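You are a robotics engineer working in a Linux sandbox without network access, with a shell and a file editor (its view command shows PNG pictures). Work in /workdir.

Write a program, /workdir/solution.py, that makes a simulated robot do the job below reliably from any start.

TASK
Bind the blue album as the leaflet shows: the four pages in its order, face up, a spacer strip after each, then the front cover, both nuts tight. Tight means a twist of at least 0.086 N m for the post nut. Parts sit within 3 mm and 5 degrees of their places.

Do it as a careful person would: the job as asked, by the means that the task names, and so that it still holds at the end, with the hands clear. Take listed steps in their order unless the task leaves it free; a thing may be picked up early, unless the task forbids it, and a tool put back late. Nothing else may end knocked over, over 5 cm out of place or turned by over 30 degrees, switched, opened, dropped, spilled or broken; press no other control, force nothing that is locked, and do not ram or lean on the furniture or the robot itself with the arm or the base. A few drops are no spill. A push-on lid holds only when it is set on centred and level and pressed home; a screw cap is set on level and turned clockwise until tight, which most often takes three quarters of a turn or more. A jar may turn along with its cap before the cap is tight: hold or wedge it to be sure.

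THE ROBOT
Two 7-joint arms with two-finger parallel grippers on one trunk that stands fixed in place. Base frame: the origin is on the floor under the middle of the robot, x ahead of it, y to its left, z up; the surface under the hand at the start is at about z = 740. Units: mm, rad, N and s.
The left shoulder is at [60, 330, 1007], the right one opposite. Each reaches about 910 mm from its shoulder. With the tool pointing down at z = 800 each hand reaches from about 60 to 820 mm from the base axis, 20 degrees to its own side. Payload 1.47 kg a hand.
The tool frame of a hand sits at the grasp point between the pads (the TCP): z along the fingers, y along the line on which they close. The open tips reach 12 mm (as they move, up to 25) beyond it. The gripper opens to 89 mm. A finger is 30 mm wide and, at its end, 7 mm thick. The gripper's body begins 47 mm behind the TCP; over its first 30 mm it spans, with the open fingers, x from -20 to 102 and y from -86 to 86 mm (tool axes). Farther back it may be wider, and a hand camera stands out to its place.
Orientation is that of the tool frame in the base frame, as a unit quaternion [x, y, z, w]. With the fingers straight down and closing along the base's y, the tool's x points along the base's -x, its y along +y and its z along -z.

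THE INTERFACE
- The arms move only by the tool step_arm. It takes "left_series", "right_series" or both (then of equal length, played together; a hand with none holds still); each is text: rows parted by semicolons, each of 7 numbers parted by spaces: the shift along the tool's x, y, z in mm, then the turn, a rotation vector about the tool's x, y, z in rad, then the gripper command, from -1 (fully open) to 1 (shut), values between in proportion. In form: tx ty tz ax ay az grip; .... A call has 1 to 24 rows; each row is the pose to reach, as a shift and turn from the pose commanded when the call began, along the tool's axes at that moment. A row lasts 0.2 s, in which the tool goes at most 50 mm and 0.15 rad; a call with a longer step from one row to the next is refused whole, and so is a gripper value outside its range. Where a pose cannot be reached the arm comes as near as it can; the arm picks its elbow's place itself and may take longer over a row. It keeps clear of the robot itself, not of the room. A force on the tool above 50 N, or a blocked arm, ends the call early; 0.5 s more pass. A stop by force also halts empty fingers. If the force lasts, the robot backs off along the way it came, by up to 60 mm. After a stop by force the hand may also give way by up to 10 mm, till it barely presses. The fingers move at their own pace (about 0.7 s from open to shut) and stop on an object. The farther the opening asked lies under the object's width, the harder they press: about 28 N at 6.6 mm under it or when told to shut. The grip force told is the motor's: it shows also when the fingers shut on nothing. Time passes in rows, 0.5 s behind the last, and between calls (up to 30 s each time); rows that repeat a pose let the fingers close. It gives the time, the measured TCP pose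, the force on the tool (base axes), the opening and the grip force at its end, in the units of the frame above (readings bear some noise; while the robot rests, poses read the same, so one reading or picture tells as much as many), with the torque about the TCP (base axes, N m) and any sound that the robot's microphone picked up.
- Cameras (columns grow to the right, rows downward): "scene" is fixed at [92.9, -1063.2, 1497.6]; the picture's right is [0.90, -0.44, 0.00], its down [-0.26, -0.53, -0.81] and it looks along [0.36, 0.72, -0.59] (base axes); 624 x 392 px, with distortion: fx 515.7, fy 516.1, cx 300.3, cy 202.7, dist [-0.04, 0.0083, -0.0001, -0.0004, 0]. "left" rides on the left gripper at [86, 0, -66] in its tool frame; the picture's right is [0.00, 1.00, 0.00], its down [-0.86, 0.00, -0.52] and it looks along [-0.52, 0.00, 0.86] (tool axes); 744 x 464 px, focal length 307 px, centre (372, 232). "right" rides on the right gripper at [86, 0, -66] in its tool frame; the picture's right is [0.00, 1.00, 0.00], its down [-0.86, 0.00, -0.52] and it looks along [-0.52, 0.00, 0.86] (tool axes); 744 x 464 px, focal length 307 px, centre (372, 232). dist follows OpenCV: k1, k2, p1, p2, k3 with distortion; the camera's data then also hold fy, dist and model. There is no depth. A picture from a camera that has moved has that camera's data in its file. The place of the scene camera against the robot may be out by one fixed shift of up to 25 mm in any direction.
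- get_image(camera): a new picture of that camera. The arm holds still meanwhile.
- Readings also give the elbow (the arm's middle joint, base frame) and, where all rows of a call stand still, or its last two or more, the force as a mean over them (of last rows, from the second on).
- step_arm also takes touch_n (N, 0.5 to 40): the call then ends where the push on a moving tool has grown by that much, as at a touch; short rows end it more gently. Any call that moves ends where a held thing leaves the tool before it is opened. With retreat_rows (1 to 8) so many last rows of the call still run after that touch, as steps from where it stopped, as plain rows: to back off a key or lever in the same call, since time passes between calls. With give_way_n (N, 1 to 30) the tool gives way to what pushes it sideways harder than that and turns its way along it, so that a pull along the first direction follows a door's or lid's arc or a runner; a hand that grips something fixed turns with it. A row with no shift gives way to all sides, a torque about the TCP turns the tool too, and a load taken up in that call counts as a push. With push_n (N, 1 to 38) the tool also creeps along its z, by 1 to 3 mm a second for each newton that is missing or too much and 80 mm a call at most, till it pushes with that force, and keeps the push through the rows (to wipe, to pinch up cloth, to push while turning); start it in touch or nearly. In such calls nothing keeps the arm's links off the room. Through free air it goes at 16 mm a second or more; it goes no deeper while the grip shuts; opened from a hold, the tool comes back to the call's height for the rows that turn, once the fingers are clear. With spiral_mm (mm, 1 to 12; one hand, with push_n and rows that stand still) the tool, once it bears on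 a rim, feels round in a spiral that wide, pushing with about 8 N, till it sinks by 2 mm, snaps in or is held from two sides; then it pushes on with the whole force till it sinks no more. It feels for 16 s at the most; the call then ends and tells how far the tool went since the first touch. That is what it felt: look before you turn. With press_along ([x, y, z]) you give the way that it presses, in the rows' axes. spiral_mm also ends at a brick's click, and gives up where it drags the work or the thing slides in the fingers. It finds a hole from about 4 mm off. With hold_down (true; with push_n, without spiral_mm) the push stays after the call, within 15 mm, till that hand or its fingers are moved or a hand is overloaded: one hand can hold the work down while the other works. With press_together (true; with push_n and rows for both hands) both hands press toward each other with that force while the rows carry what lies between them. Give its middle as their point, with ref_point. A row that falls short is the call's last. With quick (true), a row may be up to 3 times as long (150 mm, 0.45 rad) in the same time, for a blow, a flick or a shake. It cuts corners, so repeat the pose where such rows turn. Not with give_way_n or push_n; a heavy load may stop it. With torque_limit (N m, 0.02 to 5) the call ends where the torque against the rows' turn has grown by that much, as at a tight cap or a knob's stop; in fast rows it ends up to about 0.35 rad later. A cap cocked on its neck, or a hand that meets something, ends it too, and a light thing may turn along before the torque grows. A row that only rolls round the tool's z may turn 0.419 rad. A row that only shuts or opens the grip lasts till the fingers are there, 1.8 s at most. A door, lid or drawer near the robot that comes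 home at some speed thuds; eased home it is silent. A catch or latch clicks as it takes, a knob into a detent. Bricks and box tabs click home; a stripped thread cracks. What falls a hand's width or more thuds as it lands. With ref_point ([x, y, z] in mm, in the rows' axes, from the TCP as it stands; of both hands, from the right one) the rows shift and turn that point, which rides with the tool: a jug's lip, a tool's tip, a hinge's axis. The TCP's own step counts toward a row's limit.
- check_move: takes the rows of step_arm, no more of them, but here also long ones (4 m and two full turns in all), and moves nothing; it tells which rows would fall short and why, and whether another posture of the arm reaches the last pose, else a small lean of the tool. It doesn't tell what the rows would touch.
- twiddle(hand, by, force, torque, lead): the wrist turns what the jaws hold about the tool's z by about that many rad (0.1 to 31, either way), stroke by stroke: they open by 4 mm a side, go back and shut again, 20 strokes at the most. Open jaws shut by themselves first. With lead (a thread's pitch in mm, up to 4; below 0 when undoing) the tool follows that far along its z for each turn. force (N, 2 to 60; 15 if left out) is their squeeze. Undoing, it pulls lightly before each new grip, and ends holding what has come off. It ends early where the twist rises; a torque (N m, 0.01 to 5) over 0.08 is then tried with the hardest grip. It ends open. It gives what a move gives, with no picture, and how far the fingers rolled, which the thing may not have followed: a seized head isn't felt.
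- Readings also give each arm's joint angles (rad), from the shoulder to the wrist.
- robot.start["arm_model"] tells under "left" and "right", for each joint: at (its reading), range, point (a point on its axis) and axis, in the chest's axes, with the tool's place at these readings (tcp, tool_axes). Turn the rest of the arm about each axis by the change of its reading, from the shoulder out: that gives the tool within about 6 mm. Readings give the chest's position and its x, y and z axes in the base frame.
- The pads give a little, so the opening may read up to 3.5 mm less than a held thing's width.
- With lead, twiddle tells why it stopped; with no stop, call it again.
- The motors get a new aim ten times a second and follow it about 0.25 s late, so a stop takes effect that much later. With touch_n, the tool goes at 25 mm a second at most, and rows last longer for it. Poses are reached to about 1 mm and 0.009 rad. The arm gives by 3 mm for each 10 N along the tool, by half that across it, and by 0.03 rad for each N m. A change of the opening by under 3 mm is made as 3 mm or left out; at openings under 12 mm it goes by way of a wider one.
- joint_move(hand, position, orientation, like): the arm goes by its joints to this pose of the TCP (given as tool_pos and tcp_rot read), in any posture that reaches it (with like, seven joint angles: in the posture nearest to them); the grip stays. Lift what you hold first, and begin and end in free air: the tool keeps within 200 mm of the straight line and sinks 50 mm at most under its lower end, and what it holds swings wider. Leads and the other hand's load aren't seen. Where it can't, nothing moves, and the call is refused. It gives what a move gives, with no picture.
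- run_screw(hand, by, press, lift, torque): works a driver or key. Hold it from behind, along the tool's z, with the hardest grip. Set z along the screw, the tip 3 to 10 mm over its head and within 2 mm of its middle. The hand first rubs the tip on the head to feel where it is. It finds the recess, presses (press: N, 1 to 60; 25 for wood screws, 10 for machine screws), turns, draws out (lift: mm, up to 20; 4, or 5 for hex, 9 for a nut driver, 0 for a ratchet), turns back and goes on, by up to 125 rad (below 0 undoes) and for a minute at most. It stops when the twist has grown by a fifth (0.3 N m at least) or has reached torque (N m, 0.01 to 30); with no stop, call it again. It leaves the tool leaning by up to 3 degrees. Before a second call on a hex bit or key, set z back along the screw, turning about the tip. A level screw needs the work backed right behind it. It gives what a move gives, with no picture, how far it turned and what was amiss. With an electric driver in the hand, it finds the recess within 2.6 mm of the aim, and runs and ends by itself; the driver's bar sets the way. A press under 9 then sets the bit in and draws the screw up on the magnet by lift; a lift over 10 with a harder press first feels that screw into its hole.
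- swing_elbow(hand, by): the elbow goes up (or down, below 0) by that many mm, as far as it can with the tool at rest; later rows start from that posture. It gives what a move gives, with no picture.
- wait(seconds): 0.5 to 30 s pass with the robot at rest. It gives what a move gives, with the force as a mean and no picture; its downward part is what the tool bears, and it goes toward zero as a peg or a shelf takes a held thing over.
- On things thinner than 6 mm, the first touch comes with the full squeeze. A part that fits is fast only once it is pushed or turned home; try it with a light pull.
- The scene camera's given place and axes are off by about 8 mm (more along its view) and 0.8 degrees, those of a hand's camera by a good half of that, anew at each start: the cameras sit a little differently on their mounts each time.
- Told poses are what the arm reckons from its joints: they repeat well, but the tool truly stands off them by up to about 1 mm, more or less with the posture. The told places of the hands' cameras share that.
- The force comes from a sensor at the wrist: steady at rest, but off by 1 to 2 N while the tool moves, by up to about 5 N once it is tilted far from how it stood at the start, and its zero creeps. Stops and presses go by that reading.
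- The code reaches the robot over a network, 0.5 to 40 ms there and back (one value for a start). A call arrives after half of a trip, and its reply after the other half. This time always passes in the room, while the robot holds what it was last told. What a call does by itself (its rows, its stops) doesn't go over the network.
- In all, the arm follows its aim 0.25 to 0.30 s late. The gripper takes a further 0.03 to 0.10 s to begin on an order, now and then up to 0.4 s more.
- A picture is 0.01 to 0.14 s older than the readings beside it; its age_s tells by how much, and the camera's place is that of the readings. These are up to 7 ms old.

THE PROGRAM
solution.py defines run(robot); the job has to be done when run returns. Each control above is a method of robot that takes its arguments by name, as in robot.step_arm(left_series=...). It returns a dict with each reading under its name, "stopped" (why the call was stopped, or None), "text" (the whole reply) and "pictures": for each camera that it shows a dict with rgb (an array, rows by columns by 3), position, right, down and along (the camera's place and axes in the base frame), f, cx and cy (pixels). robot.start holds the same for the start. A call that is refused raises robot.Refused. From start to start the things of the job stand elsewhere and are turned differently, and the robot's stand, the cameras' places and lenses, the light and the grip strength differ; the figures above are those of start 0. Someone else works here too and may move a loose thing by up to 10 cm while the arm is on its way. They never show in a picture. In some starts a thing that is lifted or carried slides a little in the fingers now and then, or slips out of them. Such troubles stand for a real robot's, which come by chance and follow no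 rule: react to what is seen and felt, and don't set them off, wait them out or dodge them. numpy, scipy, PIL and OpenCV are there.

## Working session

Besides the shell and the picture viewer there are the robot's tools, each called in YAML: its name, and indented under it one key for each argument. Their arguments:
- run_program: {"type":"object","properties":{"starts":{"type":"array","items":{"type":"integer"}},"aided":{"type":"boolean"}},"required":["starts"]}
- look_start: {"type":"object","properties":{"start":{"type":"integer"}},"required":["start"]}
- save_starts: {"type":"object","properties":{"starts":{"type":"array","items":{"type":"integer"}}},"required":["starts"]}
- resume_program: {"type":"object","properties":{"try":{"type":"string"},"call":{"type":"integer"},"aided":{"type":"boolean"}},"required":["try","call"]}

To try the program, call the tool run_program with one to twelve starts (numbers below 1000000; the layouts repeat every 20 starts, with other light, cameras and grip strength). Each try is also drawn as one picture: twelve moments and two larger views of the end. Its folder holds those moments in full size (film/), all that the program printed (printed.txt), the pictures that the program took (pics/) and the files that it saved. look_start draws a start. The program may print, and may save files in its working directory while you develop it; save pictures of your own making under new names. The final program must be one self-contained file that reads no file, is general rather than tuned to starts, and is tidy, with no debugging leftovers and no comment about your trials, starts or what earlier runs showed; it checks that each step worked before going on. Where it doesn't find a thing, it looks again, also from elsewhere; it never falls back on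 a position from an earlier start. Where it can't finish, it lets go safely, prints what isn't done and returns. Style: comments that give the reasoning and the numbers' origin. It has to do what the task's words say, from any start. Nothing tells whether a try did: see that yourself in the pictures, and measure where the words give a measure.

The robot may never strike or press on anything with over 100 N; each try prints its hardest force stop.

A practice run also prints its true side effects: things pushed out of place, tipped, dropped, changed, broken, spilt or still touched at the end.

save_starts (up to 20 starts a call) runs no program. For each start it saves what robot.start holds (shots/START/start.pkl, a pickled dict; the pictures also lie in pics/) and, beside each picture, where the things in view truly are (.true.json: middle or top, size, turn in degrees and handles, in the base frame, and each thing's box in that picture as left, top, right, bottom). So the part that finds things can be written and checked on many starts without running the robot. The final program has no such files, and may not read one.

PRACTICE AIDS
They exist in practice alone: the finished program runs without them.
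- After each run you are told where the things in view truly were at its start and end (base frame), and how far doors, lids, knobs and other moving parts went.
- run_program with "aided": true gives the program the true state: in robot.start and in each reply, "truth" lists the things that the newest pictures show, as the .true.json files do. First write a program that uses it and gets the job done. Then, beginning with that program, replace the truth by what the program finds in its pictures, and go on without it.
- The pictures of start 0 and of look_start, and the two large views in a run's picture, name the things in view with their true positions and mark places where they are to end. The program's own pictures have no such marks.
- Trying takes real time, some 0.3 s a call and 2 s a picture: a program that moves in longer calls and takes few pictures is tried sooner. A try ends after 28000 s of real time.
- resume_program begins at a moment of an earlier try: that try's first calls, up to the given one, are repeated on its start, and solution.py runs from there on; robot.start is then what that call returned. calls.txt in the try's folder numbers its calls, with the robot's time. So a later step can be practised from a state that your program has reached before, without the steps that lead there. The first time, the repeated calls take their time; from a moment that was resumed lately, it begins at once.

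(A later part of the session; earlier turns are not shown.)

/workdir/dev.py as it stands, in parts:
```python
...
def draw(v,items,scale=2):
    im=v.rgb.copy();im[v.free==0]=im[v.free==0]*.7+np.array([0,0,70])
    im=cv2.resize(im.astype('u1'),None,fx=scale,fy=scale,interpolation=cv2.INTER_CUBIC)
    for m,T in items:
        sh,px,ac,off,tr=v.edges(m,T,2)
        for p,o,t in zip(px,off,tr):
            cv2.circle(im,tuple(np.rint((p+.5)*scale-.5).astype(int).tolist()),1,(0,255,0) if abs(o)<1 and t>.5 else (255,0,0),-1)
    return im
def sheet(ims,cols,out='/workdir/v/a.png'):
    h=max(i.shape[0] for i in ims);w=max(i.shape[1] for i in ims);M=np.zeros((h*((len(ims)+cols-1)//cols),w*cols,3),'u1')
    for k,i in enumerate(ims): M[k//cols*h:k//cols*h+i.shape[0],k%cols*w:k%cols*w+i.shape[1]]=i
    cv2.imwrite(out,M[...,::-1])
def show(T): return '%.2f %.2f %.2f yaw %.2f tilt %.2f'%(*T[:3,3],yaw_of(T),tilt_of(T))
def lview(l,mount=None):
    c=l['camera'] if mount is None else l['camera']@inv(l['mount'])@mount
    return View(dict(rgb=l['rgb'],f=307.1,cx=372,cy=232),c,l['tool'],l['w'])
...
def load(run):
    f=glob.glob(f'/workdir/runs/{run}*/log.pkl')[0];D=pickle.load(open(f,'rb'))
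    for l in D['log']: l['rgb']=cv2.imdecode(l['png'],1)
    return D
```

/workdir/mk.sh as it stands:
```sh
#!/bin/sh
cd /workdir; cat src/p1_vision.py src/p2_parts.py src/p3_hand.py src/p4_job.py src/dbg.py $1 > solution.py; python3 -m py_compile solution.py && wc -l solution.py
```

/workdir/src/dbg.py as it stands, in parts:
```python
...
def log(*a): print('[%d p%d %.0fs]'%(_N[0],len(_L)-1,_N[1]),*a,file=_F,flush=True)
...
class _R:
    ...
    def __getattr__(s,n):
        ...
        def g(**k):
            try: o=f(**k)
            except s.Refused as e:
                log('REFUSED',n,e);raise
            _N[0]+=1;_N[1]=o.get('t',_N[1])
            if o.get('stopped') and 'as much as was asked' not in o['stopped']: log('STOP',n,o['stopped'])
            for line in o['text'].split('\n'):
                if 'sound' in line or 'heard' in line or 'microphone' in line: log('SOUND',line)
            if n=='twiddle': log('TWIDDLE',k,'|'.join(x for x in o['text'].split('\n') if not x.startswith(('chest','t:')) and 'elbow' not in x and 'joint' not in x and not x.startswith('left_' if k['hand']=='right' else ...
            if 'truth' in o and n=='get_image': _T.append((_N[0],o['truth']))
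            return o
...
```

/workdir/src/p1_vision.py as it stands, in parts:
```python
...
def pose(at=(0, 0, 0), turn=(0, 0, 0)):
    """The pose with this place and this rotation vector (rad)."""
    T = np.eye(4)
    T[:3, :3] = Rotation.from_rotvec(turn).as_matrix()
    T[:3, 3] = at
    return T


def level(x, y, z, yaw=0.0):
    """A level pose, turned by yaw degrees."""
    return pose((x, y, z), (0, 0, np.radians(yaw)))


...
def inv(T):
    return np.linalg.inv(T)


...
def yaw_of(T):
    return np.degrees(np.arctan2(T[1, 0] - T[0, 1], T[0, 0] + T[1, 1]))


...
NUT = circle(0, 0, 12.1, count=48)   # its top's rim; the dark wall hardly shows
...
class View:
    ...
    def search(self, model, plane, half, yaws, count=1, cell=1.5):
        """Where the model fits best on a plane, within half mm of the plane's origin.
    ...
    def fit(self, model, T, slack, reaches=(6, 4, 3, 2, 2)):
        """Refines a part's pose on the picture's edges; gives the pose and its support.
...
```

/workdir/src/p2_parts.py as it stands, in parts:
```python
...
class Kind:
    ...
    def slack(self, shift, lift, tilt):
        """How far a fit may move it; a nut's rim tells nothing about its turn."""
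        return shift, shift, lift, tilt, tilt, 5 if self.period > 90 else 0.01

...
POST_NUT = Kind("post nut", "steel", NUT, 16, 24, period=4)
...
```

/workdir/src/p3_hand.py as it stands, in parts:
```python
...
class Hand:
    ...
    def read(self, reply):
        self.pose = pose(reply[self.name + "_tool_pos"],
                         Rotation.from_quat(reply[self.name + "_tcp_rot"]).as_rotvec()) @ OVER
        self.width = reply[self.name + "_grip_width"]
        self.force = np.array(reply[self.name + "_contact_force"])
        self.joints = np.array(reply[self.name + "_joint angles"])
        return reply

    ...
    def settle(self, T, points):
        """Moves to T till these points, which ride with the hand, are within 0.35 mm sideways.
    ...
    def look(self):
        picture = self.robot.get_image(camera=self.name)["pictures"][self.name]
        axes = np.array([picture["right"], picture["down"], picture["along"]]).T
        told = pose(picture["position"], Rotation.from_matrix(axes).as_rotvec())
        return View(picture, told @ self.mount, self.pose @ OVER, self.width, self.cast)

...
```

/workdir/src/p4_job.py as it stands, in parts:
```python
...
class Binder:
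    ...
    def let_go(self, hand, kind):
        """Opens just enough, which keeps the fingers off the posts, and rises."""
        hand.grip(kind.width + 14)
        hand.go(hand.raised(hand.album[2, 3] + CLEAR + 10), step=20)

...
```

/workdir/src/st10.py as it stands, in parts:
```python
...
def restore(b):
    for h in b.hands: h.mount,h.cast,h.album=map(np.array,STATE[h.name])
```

```bash
cd /workdir && cat > t14.py <<'E'
exec(open('dev.py').read())
D=load('012');ims=[]
for i in (0,10):
    l=D['log'][i];v=lview(l);A=l['album'];c=l['tool'][:3,3];it=[]
    for sc,T in v.search(NUT,level(c[0],c[1],A[2,3]+12),290,[0],count=5):
        T,q=v.fit(NUT,T,POST_NUT.slack(5,1,1));print(i,round(sc,2),round(q,2),show(T));it.append((NUT,T))
    ims.append(draw(v,it,1))
for i in (3,4,5,7): ims.append(D['log'][i]['rgb'])
sheet(ims,2)
E
python3 t14.py
```

```text
0 0.87 1.0 547.01 163.57 766.14 yaw -0.00 tilt 0.34
0 0.38 0.68 611.07 293.03 766.10 yaw -0.00 tilt 0.05
0 0.36 0.72 587.20 221.29 766.08 yaw -0.00 tilt 0.05
0 0.36 0.65 587.16 171.60 766.09 yaw -0.00 tilt 0.09
0 0.36 0.79 585.37 315.09 766.02 yaw 0.00 tilt 0.01
10 0.45 0.56 773.77 571.37 766.08 yaw -0.00 tilt 0.14
10 0.44 0.38 704.94 65.00 766.04 yaw -0.00 tilt 0.09
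10 0.39 0.75 665.33 196.26 766.06 yaw 0.00 tilt 0.02
10 0.38 0.43 663.64 27.38 766.03 yaw -0.00 tilt 0.21
10 0.37 0.72 663.35 172.45 766.04 yaw -0.00 tilt 0.08
```

View /workdir/v/a.png

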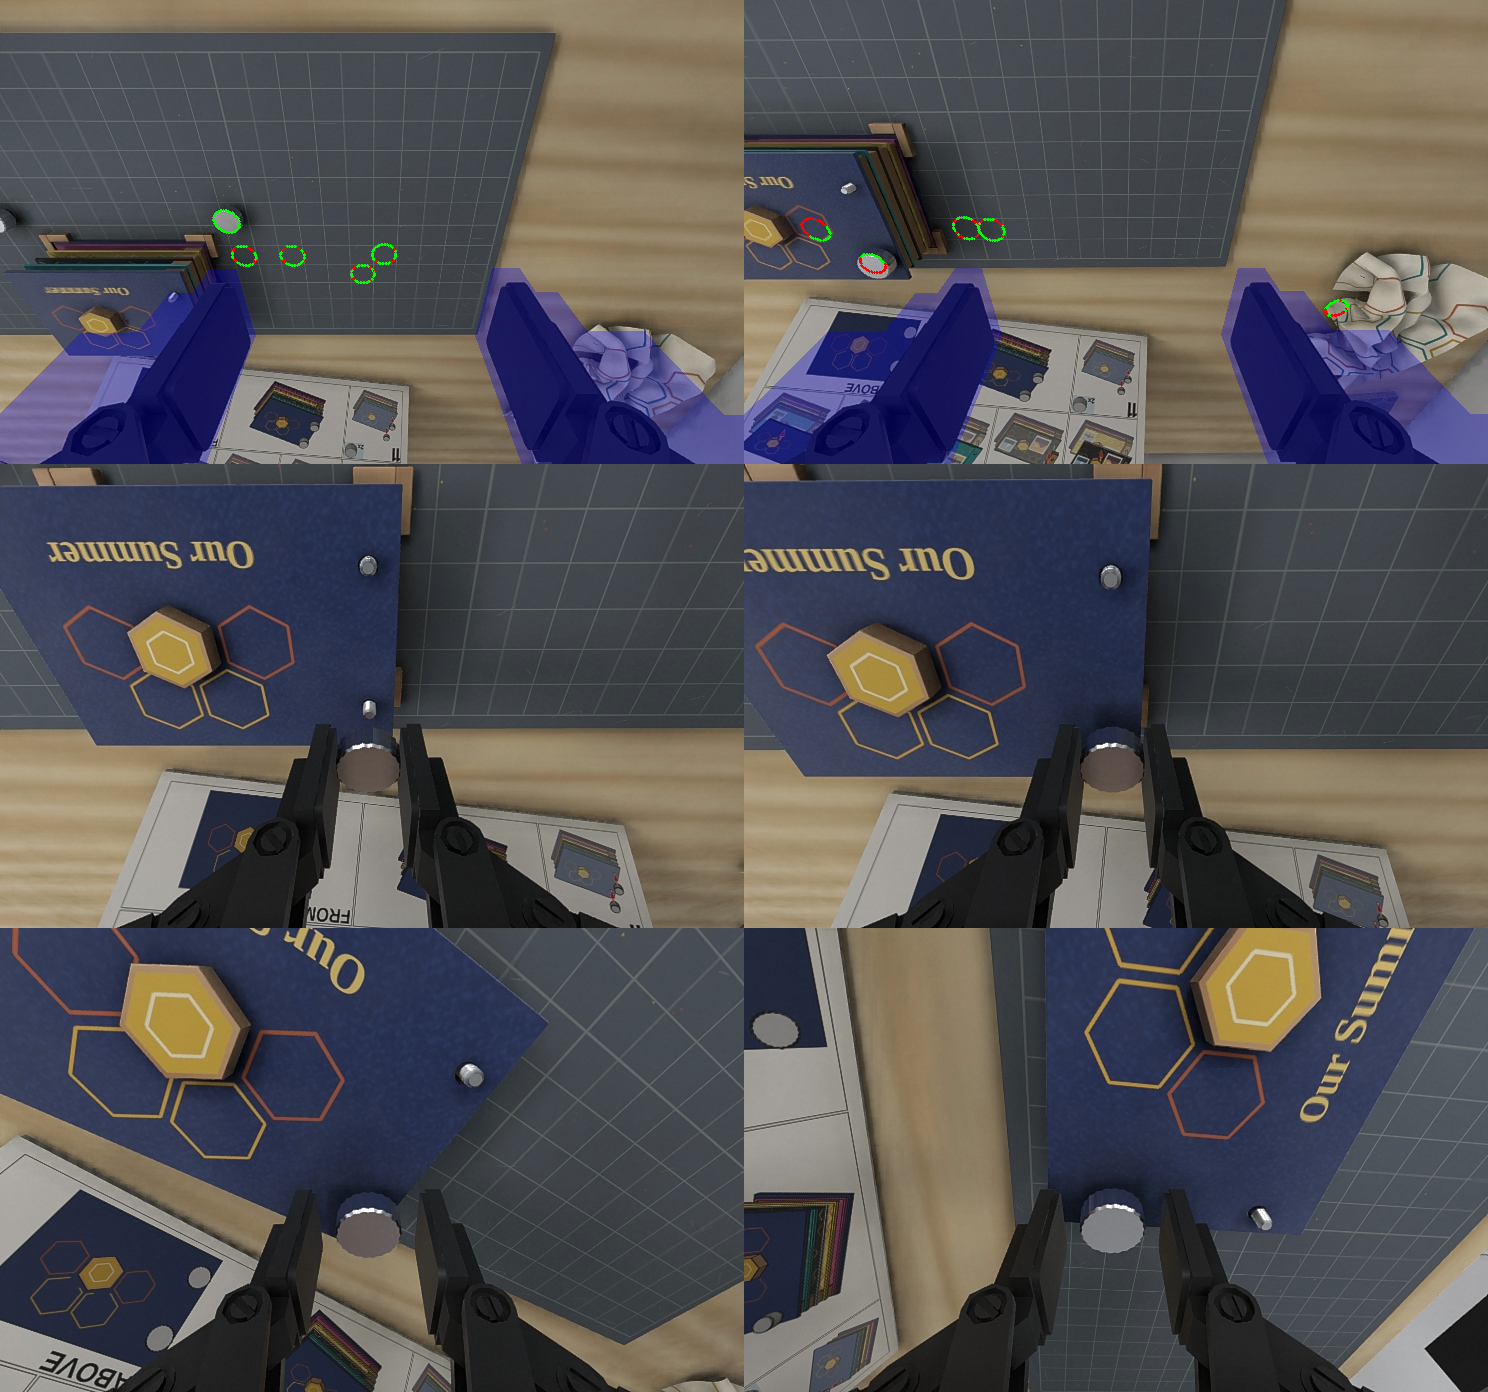

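```bash
cd /workdir && tail -14 runs/012_start4/calls.txt; cat > src/e3.py <<'E'
def _run(robot):
    b=Binder(robot);restore(b);b.stack=52
    hand=b.hands[0];kind=POST_NUT
    seat=hand.album@pose((32,0,68))
    for k in range(4):
        hand.opening=37.5
        hand.settle(level(*seat[:2,3],hand.pose[2,3],yaw_of(hand.pose)),np.zeros((1,3)))
        U,s=hand.look().fit(NUT,seat,kind.slack(1,3,.1),(10,6,4,3,2));log('nut',s,show(inv(seat)@U),show(inv(seat)@hand.pose))
        r=hand.read(robot.twiddle(hand=hand.name,by=12.0,force=15,torque=0.12,lead=1.0))
        log('after',show(inv(seat)@hand.pose),hand.force,hand.width,r['stopped'],list(r.keys()) if k==0 else '')
    hand.opening=37.5
    b.let_go(hand,kind)
    hand.look()
E
cat src/st10.py src/e3.py > src/x.py; ./mk.sh src/x.py
```

```text
263 399.0 s get_image
264 447.4 s twiddle
265 447.4 s get_image
266 496.2 s twiddle
267 496.2 s get_image
268 497.0 s step_arm
269 498.2 s step_arm
270 498.2 s get_image
271 501.8 s step_arm
272 505.5 s joint_move
273 508.2 s step_arm
274 508.2 s get_image
275 510.0 s step_arm
276 510.1 s get_image
929 solution.py
```

resume_program:
  try: "012_start4"
  call: 267

```text
start 4: the program ran to its end; ended at 566 s after 23 calls; force stops 0; side effects: none; picture: runs/013_start4/film.png
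truly, at the start (base frame, mm): pink page middle [485.0, -164.0, 755.0], turned -88.0 degrees; spacer strip middle [485.0, -295.0, 753.0], turned -87.0 degrees; yellow page middle [640.0, 266.0, 755.0], turned -93.0 degrees; spacer strip middle [485.0, 395.0, 753.0], turned -92.0 degrees; black page middle [640.0, -164.0, 755.0], turned -92.0 degrees; spacer strip middle [624.0, -292.0, 753.0], turned 107.0 degrees; teal page middle [485.0, 266.0, 755.0], turned -87.0 degrees; spacer strip middle [640.0, 395.0, 753.0], turned -88.0 degrees; front cover middle [472.0, 50.0, 755.0], turned -92.0 degrees; post nut middle [548.0, -63.0, 757.0], turned -90.0 degrees; post nut middle [548.0, 163.0, 757.0], turned -90.0 degrees; grey project board middle [560.0, 50.0, 747.0], turned -90.0 degrees; back cover middle [635.0, 50.0, 781.0], turned -90.0 degrees
truly, at the end (base frame, mm): pink page middle [636.0, 51.0, 759.0], turned -90.0 degrees; spacer strip middle [635.0, 118.0, 772.0], turned -90.0 degrees; yellow page middle [635.0, 52.0, 771.0], turned -90.0 degrees; spacer strip middle [635.0, 118.0, 784.0], turned -90.0 degrees; black page middle [635.0, 51.0, 783.0], turned -90.0 degrees; spacer strip middle [635.0, 118.0, 760.0], turned 90.0 degrees; teal page middle [634.0, 51.0, 795.0], turned -90.0 degrees; spacer strip middle [635.0, 118.0, 796.0], turned -90.0 degrees; front cover middle [636.0, 50.0, 807.0], turned -90.0 degrees; post nut middle [548.0, -63.0, 757.0], turned -90.0 degrees; post nut middle [667.0, 118.0, 813.0], turned -96.0 degrees; back cover middle [635.0, 50.0, 781.0], turned -90.0 degrees; grey project board middle [560.0, 50.0, 747.0], turned -90.0 degrees; album leaflet middle [902.0, 135.0, 873.0], turned -100.0 degrees
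```

```bash
cd /workdir && cut -c1-900 runs/013*/dbg.txt
```

```text
[4 p0 499s] nut 0.8541666666666666 0.73 -0.58 -0.55 y-0.00 t0.01 -0.28 -0.20 14.77 y96.29 t0.11
[5 p0 514s] STOP twiddle the twist at the wrist rose to the torque asked for
[5 p0 514s] TWIDDLE {'hand': 'left', 'by': 12.0, 'force': 15, 'torque': 0.12, 'lead': 1.0} left_tool_pos: [665.9, 118.1, 836.7]|left_tcp_rot: [0.075, 0.997, 0.0, -0.002]|left_contact_force: [0.2, -0.4, 0.3]|left_mean force: [0.22, -0.48, 0.31]|left_ft_torque: [0.07, 0.04, 0.01]|left_grip_width: 37.2|left_grip_force: 0.1|fingers rolled: 1.1|strokes: 3|stopped: the twist at the wrist rose to the torque asked for
[5 p0 514s] after -0.58 -0.20 14.67 y-8.48 t0.23 [ 0.2 -0.4  0.3] 37.2 the twist at the wrist rose to the torque asked for ['stopped', 'text', 't', 'left_tool_pos', 'left_tcp_rot', 'left_contact_force', 'left_mean force', 'left_ft_torque', 'left_grip_width', 'left_grip_force', 'left_joint angles', 'left_elbow', 'right_tool_pos', 'right_tcp_rot', 'right_contact_force', 'right_mean force', 'right_ft_torque', 'right_grip_width', 'right_grip_force', 'right_joint angles', 'right_elbow', 'chest position', 'chest axes', 'fingers rolled', 'strokes', 'pictures']
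[9 p1 516s] nut 0.8541666666666666 -0.66 0.59 -0.83 y-0.00 t0.01 0.32 0.20 14.37 y-8.48 t0.26
[10 p1 536s] STOP twiddle the twist at the wrist rose to the torque asked for
[10 p1 536s] TWIDDLE {'hand': 'left', 'by': 12.0, 'force': 15, 'torque': 0.12, 'lead': 1.0} left_tool_pos: [667.3, 118.1, 836.5]|left_tcp_rot: [0.989, -0.15, 0.002, 0.001]|left_contact_force: [0.2, 0.0, 0.4]|left_mean force: [0.25, -0.03, 0.4]|left_ft_torque: [0.01, 0.03, 0.01]|left_grip_width: 36.5|left_grip_force: 0.1|fingers rolled: 0.017|strokes: 2|stopped: the twist at the wrist rose to the torque asked for
[10 p1 536s] after 0.82 -0.20 14.47 y162.88 t0.26 [0.2 0.  0.4] 36.5 the twist at the wrist rose to the torque asked for 
[16 p2 541s] nut 0.8958333333333334 0.92 -0.41 -0.83 y-0.00 t0.01 -0.08 0.10 15.27 y162.99 t0.26
[17 p2 552s] STOP twiddle the twist at the wrist rose to the torque asked for
[17 p2 552s] TWIDDLE {'hand': 'left', 'by': 12.0, 'force': 15, 'torque': 0.12, 'lead': 1.0} left_tool_pos: [666.6, 118.2, 836.8]|left_tcp_rot: [0.984, -0.176, 0.001, -0.002]|left_contact_force: [0.4, -0.2, 0.3]|left_mean force: [0.33, -0.2, 0.35]|left_ft_torque: [0.04, 0.06, 0.0]|left_grip_width: 35.5|left_grip_force: 0.1|fingers rolled: 0.017|strokes: 2|stopped: the twist at the wrist rose to the torque asked for
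[17 p2 552s] after 0.12 -0.10 14.77 y159.85 t0.26 [ 0.4 -0.2  0.3] 35.5 the twist at the wrist rose to the torque asked for 
[19 p3 553s] nut 0.8333333333333334 0.82 -0.45 -0.69 y-0.00 t0.01 0.12 -0.10 14.77 y159.85 t0.26
[20 p3 564s] STOP twiddle the twist at the wrist rose to the torque asked for
[20 p3 564s] TWIDDLE {'hand': 'left', 'by': 12.0, 'force': 15, 'torque': 0.12, 'lead': 1.0} left_tool_pos: [666.7, 118.1, 836.8]|left_tcp_rot: [0.98, -0.201, 0.002, -0.002]|left_contact_force: [0.3, -0.4, 0.4]|left_mean force: [0.35, -0.28, 0.45]|left_ft_torque: [0.07, 0.05, 0.01]|left_grip_width: 35.5|left_grip_force: 0.2|fingers rolled: 0.017|strokes: 2|stopped: the twist at the wrist rose to the torque asked for
[20 p3 564s] after 0.22 -0.20 14.77 y156.95 t0.32 [ 0.3 -0.4  0.4] 35.5 the twist at the wrist rose to the torque asked for 
[23 p4 566s] END 0.978710943
```

```bash
cd /workdir && python3 - <<'E'
s=open('src/dbg.py').read()
i=s.index("            for line in o['text']");j=s.index("            if 'truth' in o")
s=s[:i]+'''            odd={a:b for a,b in o.items() if not a.startswith(('left_','right_','chest')) and a not in ('t','text','stopped','pictures','truth')}
            if odd: log('EXTRA',n,odd)
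'''+s[j:]
open('src/dbg.py','w').write(s)
E
cat > src/e3.py <<'E'
def _run(robot):
    b=Binder(robot);restore(b);b.stack=52
    hand=b.hands[0];kind=POST_NUT
    seat=hand.album@pose((32,0,68))
    for tq in (0.086,0.1,0.12,0.14,0.17,0.2,0.25,0.3,0.4,0.55):
        hand.opening=37.5
        hand.settle(level(*seat[:2,3],hand.pose[2,3],yaw_of(hand.pose)),np.zeros((1,3)))
        r=hand.read(robot.twiddle(hand=hand.name,by=3.0,force=15,torque=tq,lead=1.0))
        log('after',tq,r['stopped'],r['fingers rolled'])
E
cat src/st10.py src/e3.py > src/x.py; ./mk.sh src/x.py
```

```text
924 solution.py
```

resume_program:
  try: "012_start4"
  call: 267

```text
start 4: the program ran to its end; ended at 667 s after 33 calls; force stops 0; side effects: none; picture: runs/014_start4/film.png
truly, at the start (base frame, mm): pink page middle [485.0, -164.0, 755.0], turned -88.0 degrees; spacer strip middle [485.0, -295.0, 753.0], turned -87.0 degrees; yellow page middle [640.0, 266.0, 755.0], turned -93.0 degrees; spacer strip middle [485.0, 395.0, 753.0], turned -92.0 degrees; black page middle [640.0, -164.0, 755.0], turned -92.0 degrees; spacer strip middle [624.0, -292.0, 753.0], turned 107.0 degrees; teal page middle [485.0, 266.0, 755.0], turned -87.0 degrees; spacer strip middle [640.0, 395.0, 753.0], turned -88.0 degrees; front cover middle [472.0, 50.0, 755.0], turned -92.0 degrees; post nut middle [548.0, -63.0, 757.0], turned -90.0 degrees; post nut middle [548.0, 163.0, 757.0], turned -90.0 degrees; grey project board middle [560.0, 50.0, 747.0], turned -90.0 degrees; back cover middle [635.0, 50.0, 781.0], turned -90.0 degrees
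truly, at the end (base frame, mm): pink page middle [636.0, 51.0, 759.0], turned -90.0 degrees; spacer strip middle [636.0, 118.0, 772.0], turned -90.0 degrees; yellow page middle [635.0, 52.0, 771.0], turned -91.0 degrees; spacer strip middle [635.0, 118.0, 784.0], turned -91.0 degrees; black page middle [635.0, 51.0, 783.0], turned -90.0 degrees; spacer strip middle [636.0, 118.0, 760.0], turned 90.0 degrees; teal page middle [635.0, 51.0, 795.0], turned -90.0 degrees; spacer strip middle [635.0, 118.0, 796.0], turned -90.0 degrees; front cover middle [636.0, 50.0, 807.0], turned -90.0 degrees; post nut middle [548.0, -63.0, 757.0], turned -90.0 degrees; post nut middle [667.0, 118.0, 813.0], turned -128.0 degrees; back cover middle [635.0, 50.0, 781.0], turned -90.0 degrees; grey project board middle [560.0, 50.0, 747.0], turned -90.0 degrees; album leaflet middle [902.0, 135.0, 873.0], turned -100.0 degrees
```

```bash
cd /workdir && grep -v STOP runs/014*/dbg.txt | cut -c1-300
```

```text
[1 p-1 497s] EXTRA step_arm {"left joints allow a turn about the tool's z of": [2.269, -4.538]}
[2 p-1 498s] EXTRA step_arm {"left joints allow a turn about the tool's z of": [2.269, -4.538]}
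[3 p-1 499s] EXTRA step_arm {"left joints allow a turn about the tool's z of": [2.269, -4.538]}
[4 p-1 514s] EXTRA twiddle {'fingers rolled': 1.1, 'strokes': 3}
[4 p-1 514s] after 0.086 the twist at the wrist rose to the torque asked for 1.1
[5 p-1 514s] EXTRA step_arm {"left joints allow a turn about the tool's z of": [0.524, -6.283]}
[6 p-1 515s] EXTRA step_arm {"left joints allow a turn about the tool's z of": [0.524, -6.283]}
[7 p-1 516s] EXTRA step_arm {"left joints allow a turn about the tool's z of": [0.524, -6.283]}
[8 p-1 535s] EXTRA twiddle {'fingers rolled': 0.017, 'strokes': 2}
[8 p-1 535s] after 0.1 the twist at the wrist rose to the torque asked for 0.017
[9 p-1 536s] EXTRA step_arm {"left joints allow a turn about the tool's z of": [2.618, -4.189]}
[10 p-1 537s] EXTRA step_arm {"left joints allow a turn about the tool's z of": [2.618, -4.189]}
[11 p-1 538s] EXTRA step_arm {"left joints allow a turn about the tool's z of": [2.618, -4.189]}
[12 p-1 539s] EXTRA step_arm {"left joints allow a turn about the tool's z of": [2.618, -4.189]}
[13 p-1 540s] EXTRA step_arm {"left joints allow a turn about the tool's z of": [2.618, -4.189]}
[14 p-1 550s] EXTRA twiddle {'fingers rolled': 0.0, 'strokes': 2}
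[14 p-1 550s] after 0.12 the twist at the wrist rose to the torque asked for 0.0
[15 p-1 551s] EXTRA step_arm {"left joints allow a turn about the tool's z of": [2.618, -4.189]}
[16 p-1 562s] EXTRA twiddle {'fingers rolled': 0.0, 'strokes': 2}
[16 p-1 562s] after 0.14 the twist at the wrist rose to the torque asked for 0.0
[17 p-1 563s] EXTRA step_arm {"left joints allow a turn about the tool's z of": [2.618, -4.189]}
[18 p-1 575s] EXTRA twiddle {'fingers rolled': 0.017, 'strokes': 2}
[18 p-1 575s] after 0.17 the twist at the wrist rose to the torque asked for 0.017
[19 p-1 576s] EXTRA step_arm {"left joints allow a turn about the tool's z of": [2.618, -4.189]}
[20 p-1 587s] EXTRA twiddle {'fingers rolled': 0.017, 'strokes': 2}
[20 p-1 587s] after 0.2 the twist at the wrist rose to the torque asked for 0.017
[21 p-1 588s] EXTRA step_arm {"left joints allow a turn about the tool's z of": [2.443, -4.363]}
[22 p-1 589s] EXTRA step_arm {"left joints allow a turn about the tool's z of": [2.443, -4.363]}
[23 p-1 600s] EXTRA twiddle {'fingers rolled': 0.017, 'strokes': 2}
[23 p-1 600s] after 0.25 the twist at the wrist rose to the torque asked for 0.017
[24 p-1 601s] EXTRA step_arm {"left joints allow a turn about the tool's z of": [2.443, -4.363]}
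[25 p-1 612s] EXTRA twiddle {'fingers rolled': 0.017, 'strokes': 2}
[25 p-1 612s] after 0.3 the twist at the wrist rose to the torque asked for 0.017
[26 p-1 613s] EXTRA step_arm {"left joints allow a turn about the tool's z of": [2.269, -4.538]}
[27 p-1 639s] EXTRA twiddle {'fingers rolled': 3.002, 'strokes': 4}
[27 p-1 639s] after 0.4 None 3.002
[28 p-1 640s] EXTRA step_arm {"left joints allow a turn about the tool's z of": [1.222, -5.585]}
[29 p-1 641s] EXTRA step_arm {"left joints allow a turn about the tool's z of": [1.222, -5.585]}
[30 p-1 642s] EXTRA step_arm {"left joints allow a turn about the tool's z of": [1.222, -5.585]}
[31 p-1 643s] EXTRA step_arm {"left joints allow a turn about the tool's z of": [1.222, -5.585]}
[32 p-1 644s] EXTRA step_arm {"left joints allow a turn about the tool's z of": [1.222, -5.585]}
[33 p-1 667s] EXTRA twiddle {'fingers rolled': 3.002, 'strokes': 3}
[33 p-1 667s] after 0.55 None 3.002
[33 p-1 667s] END 0.679328106
```

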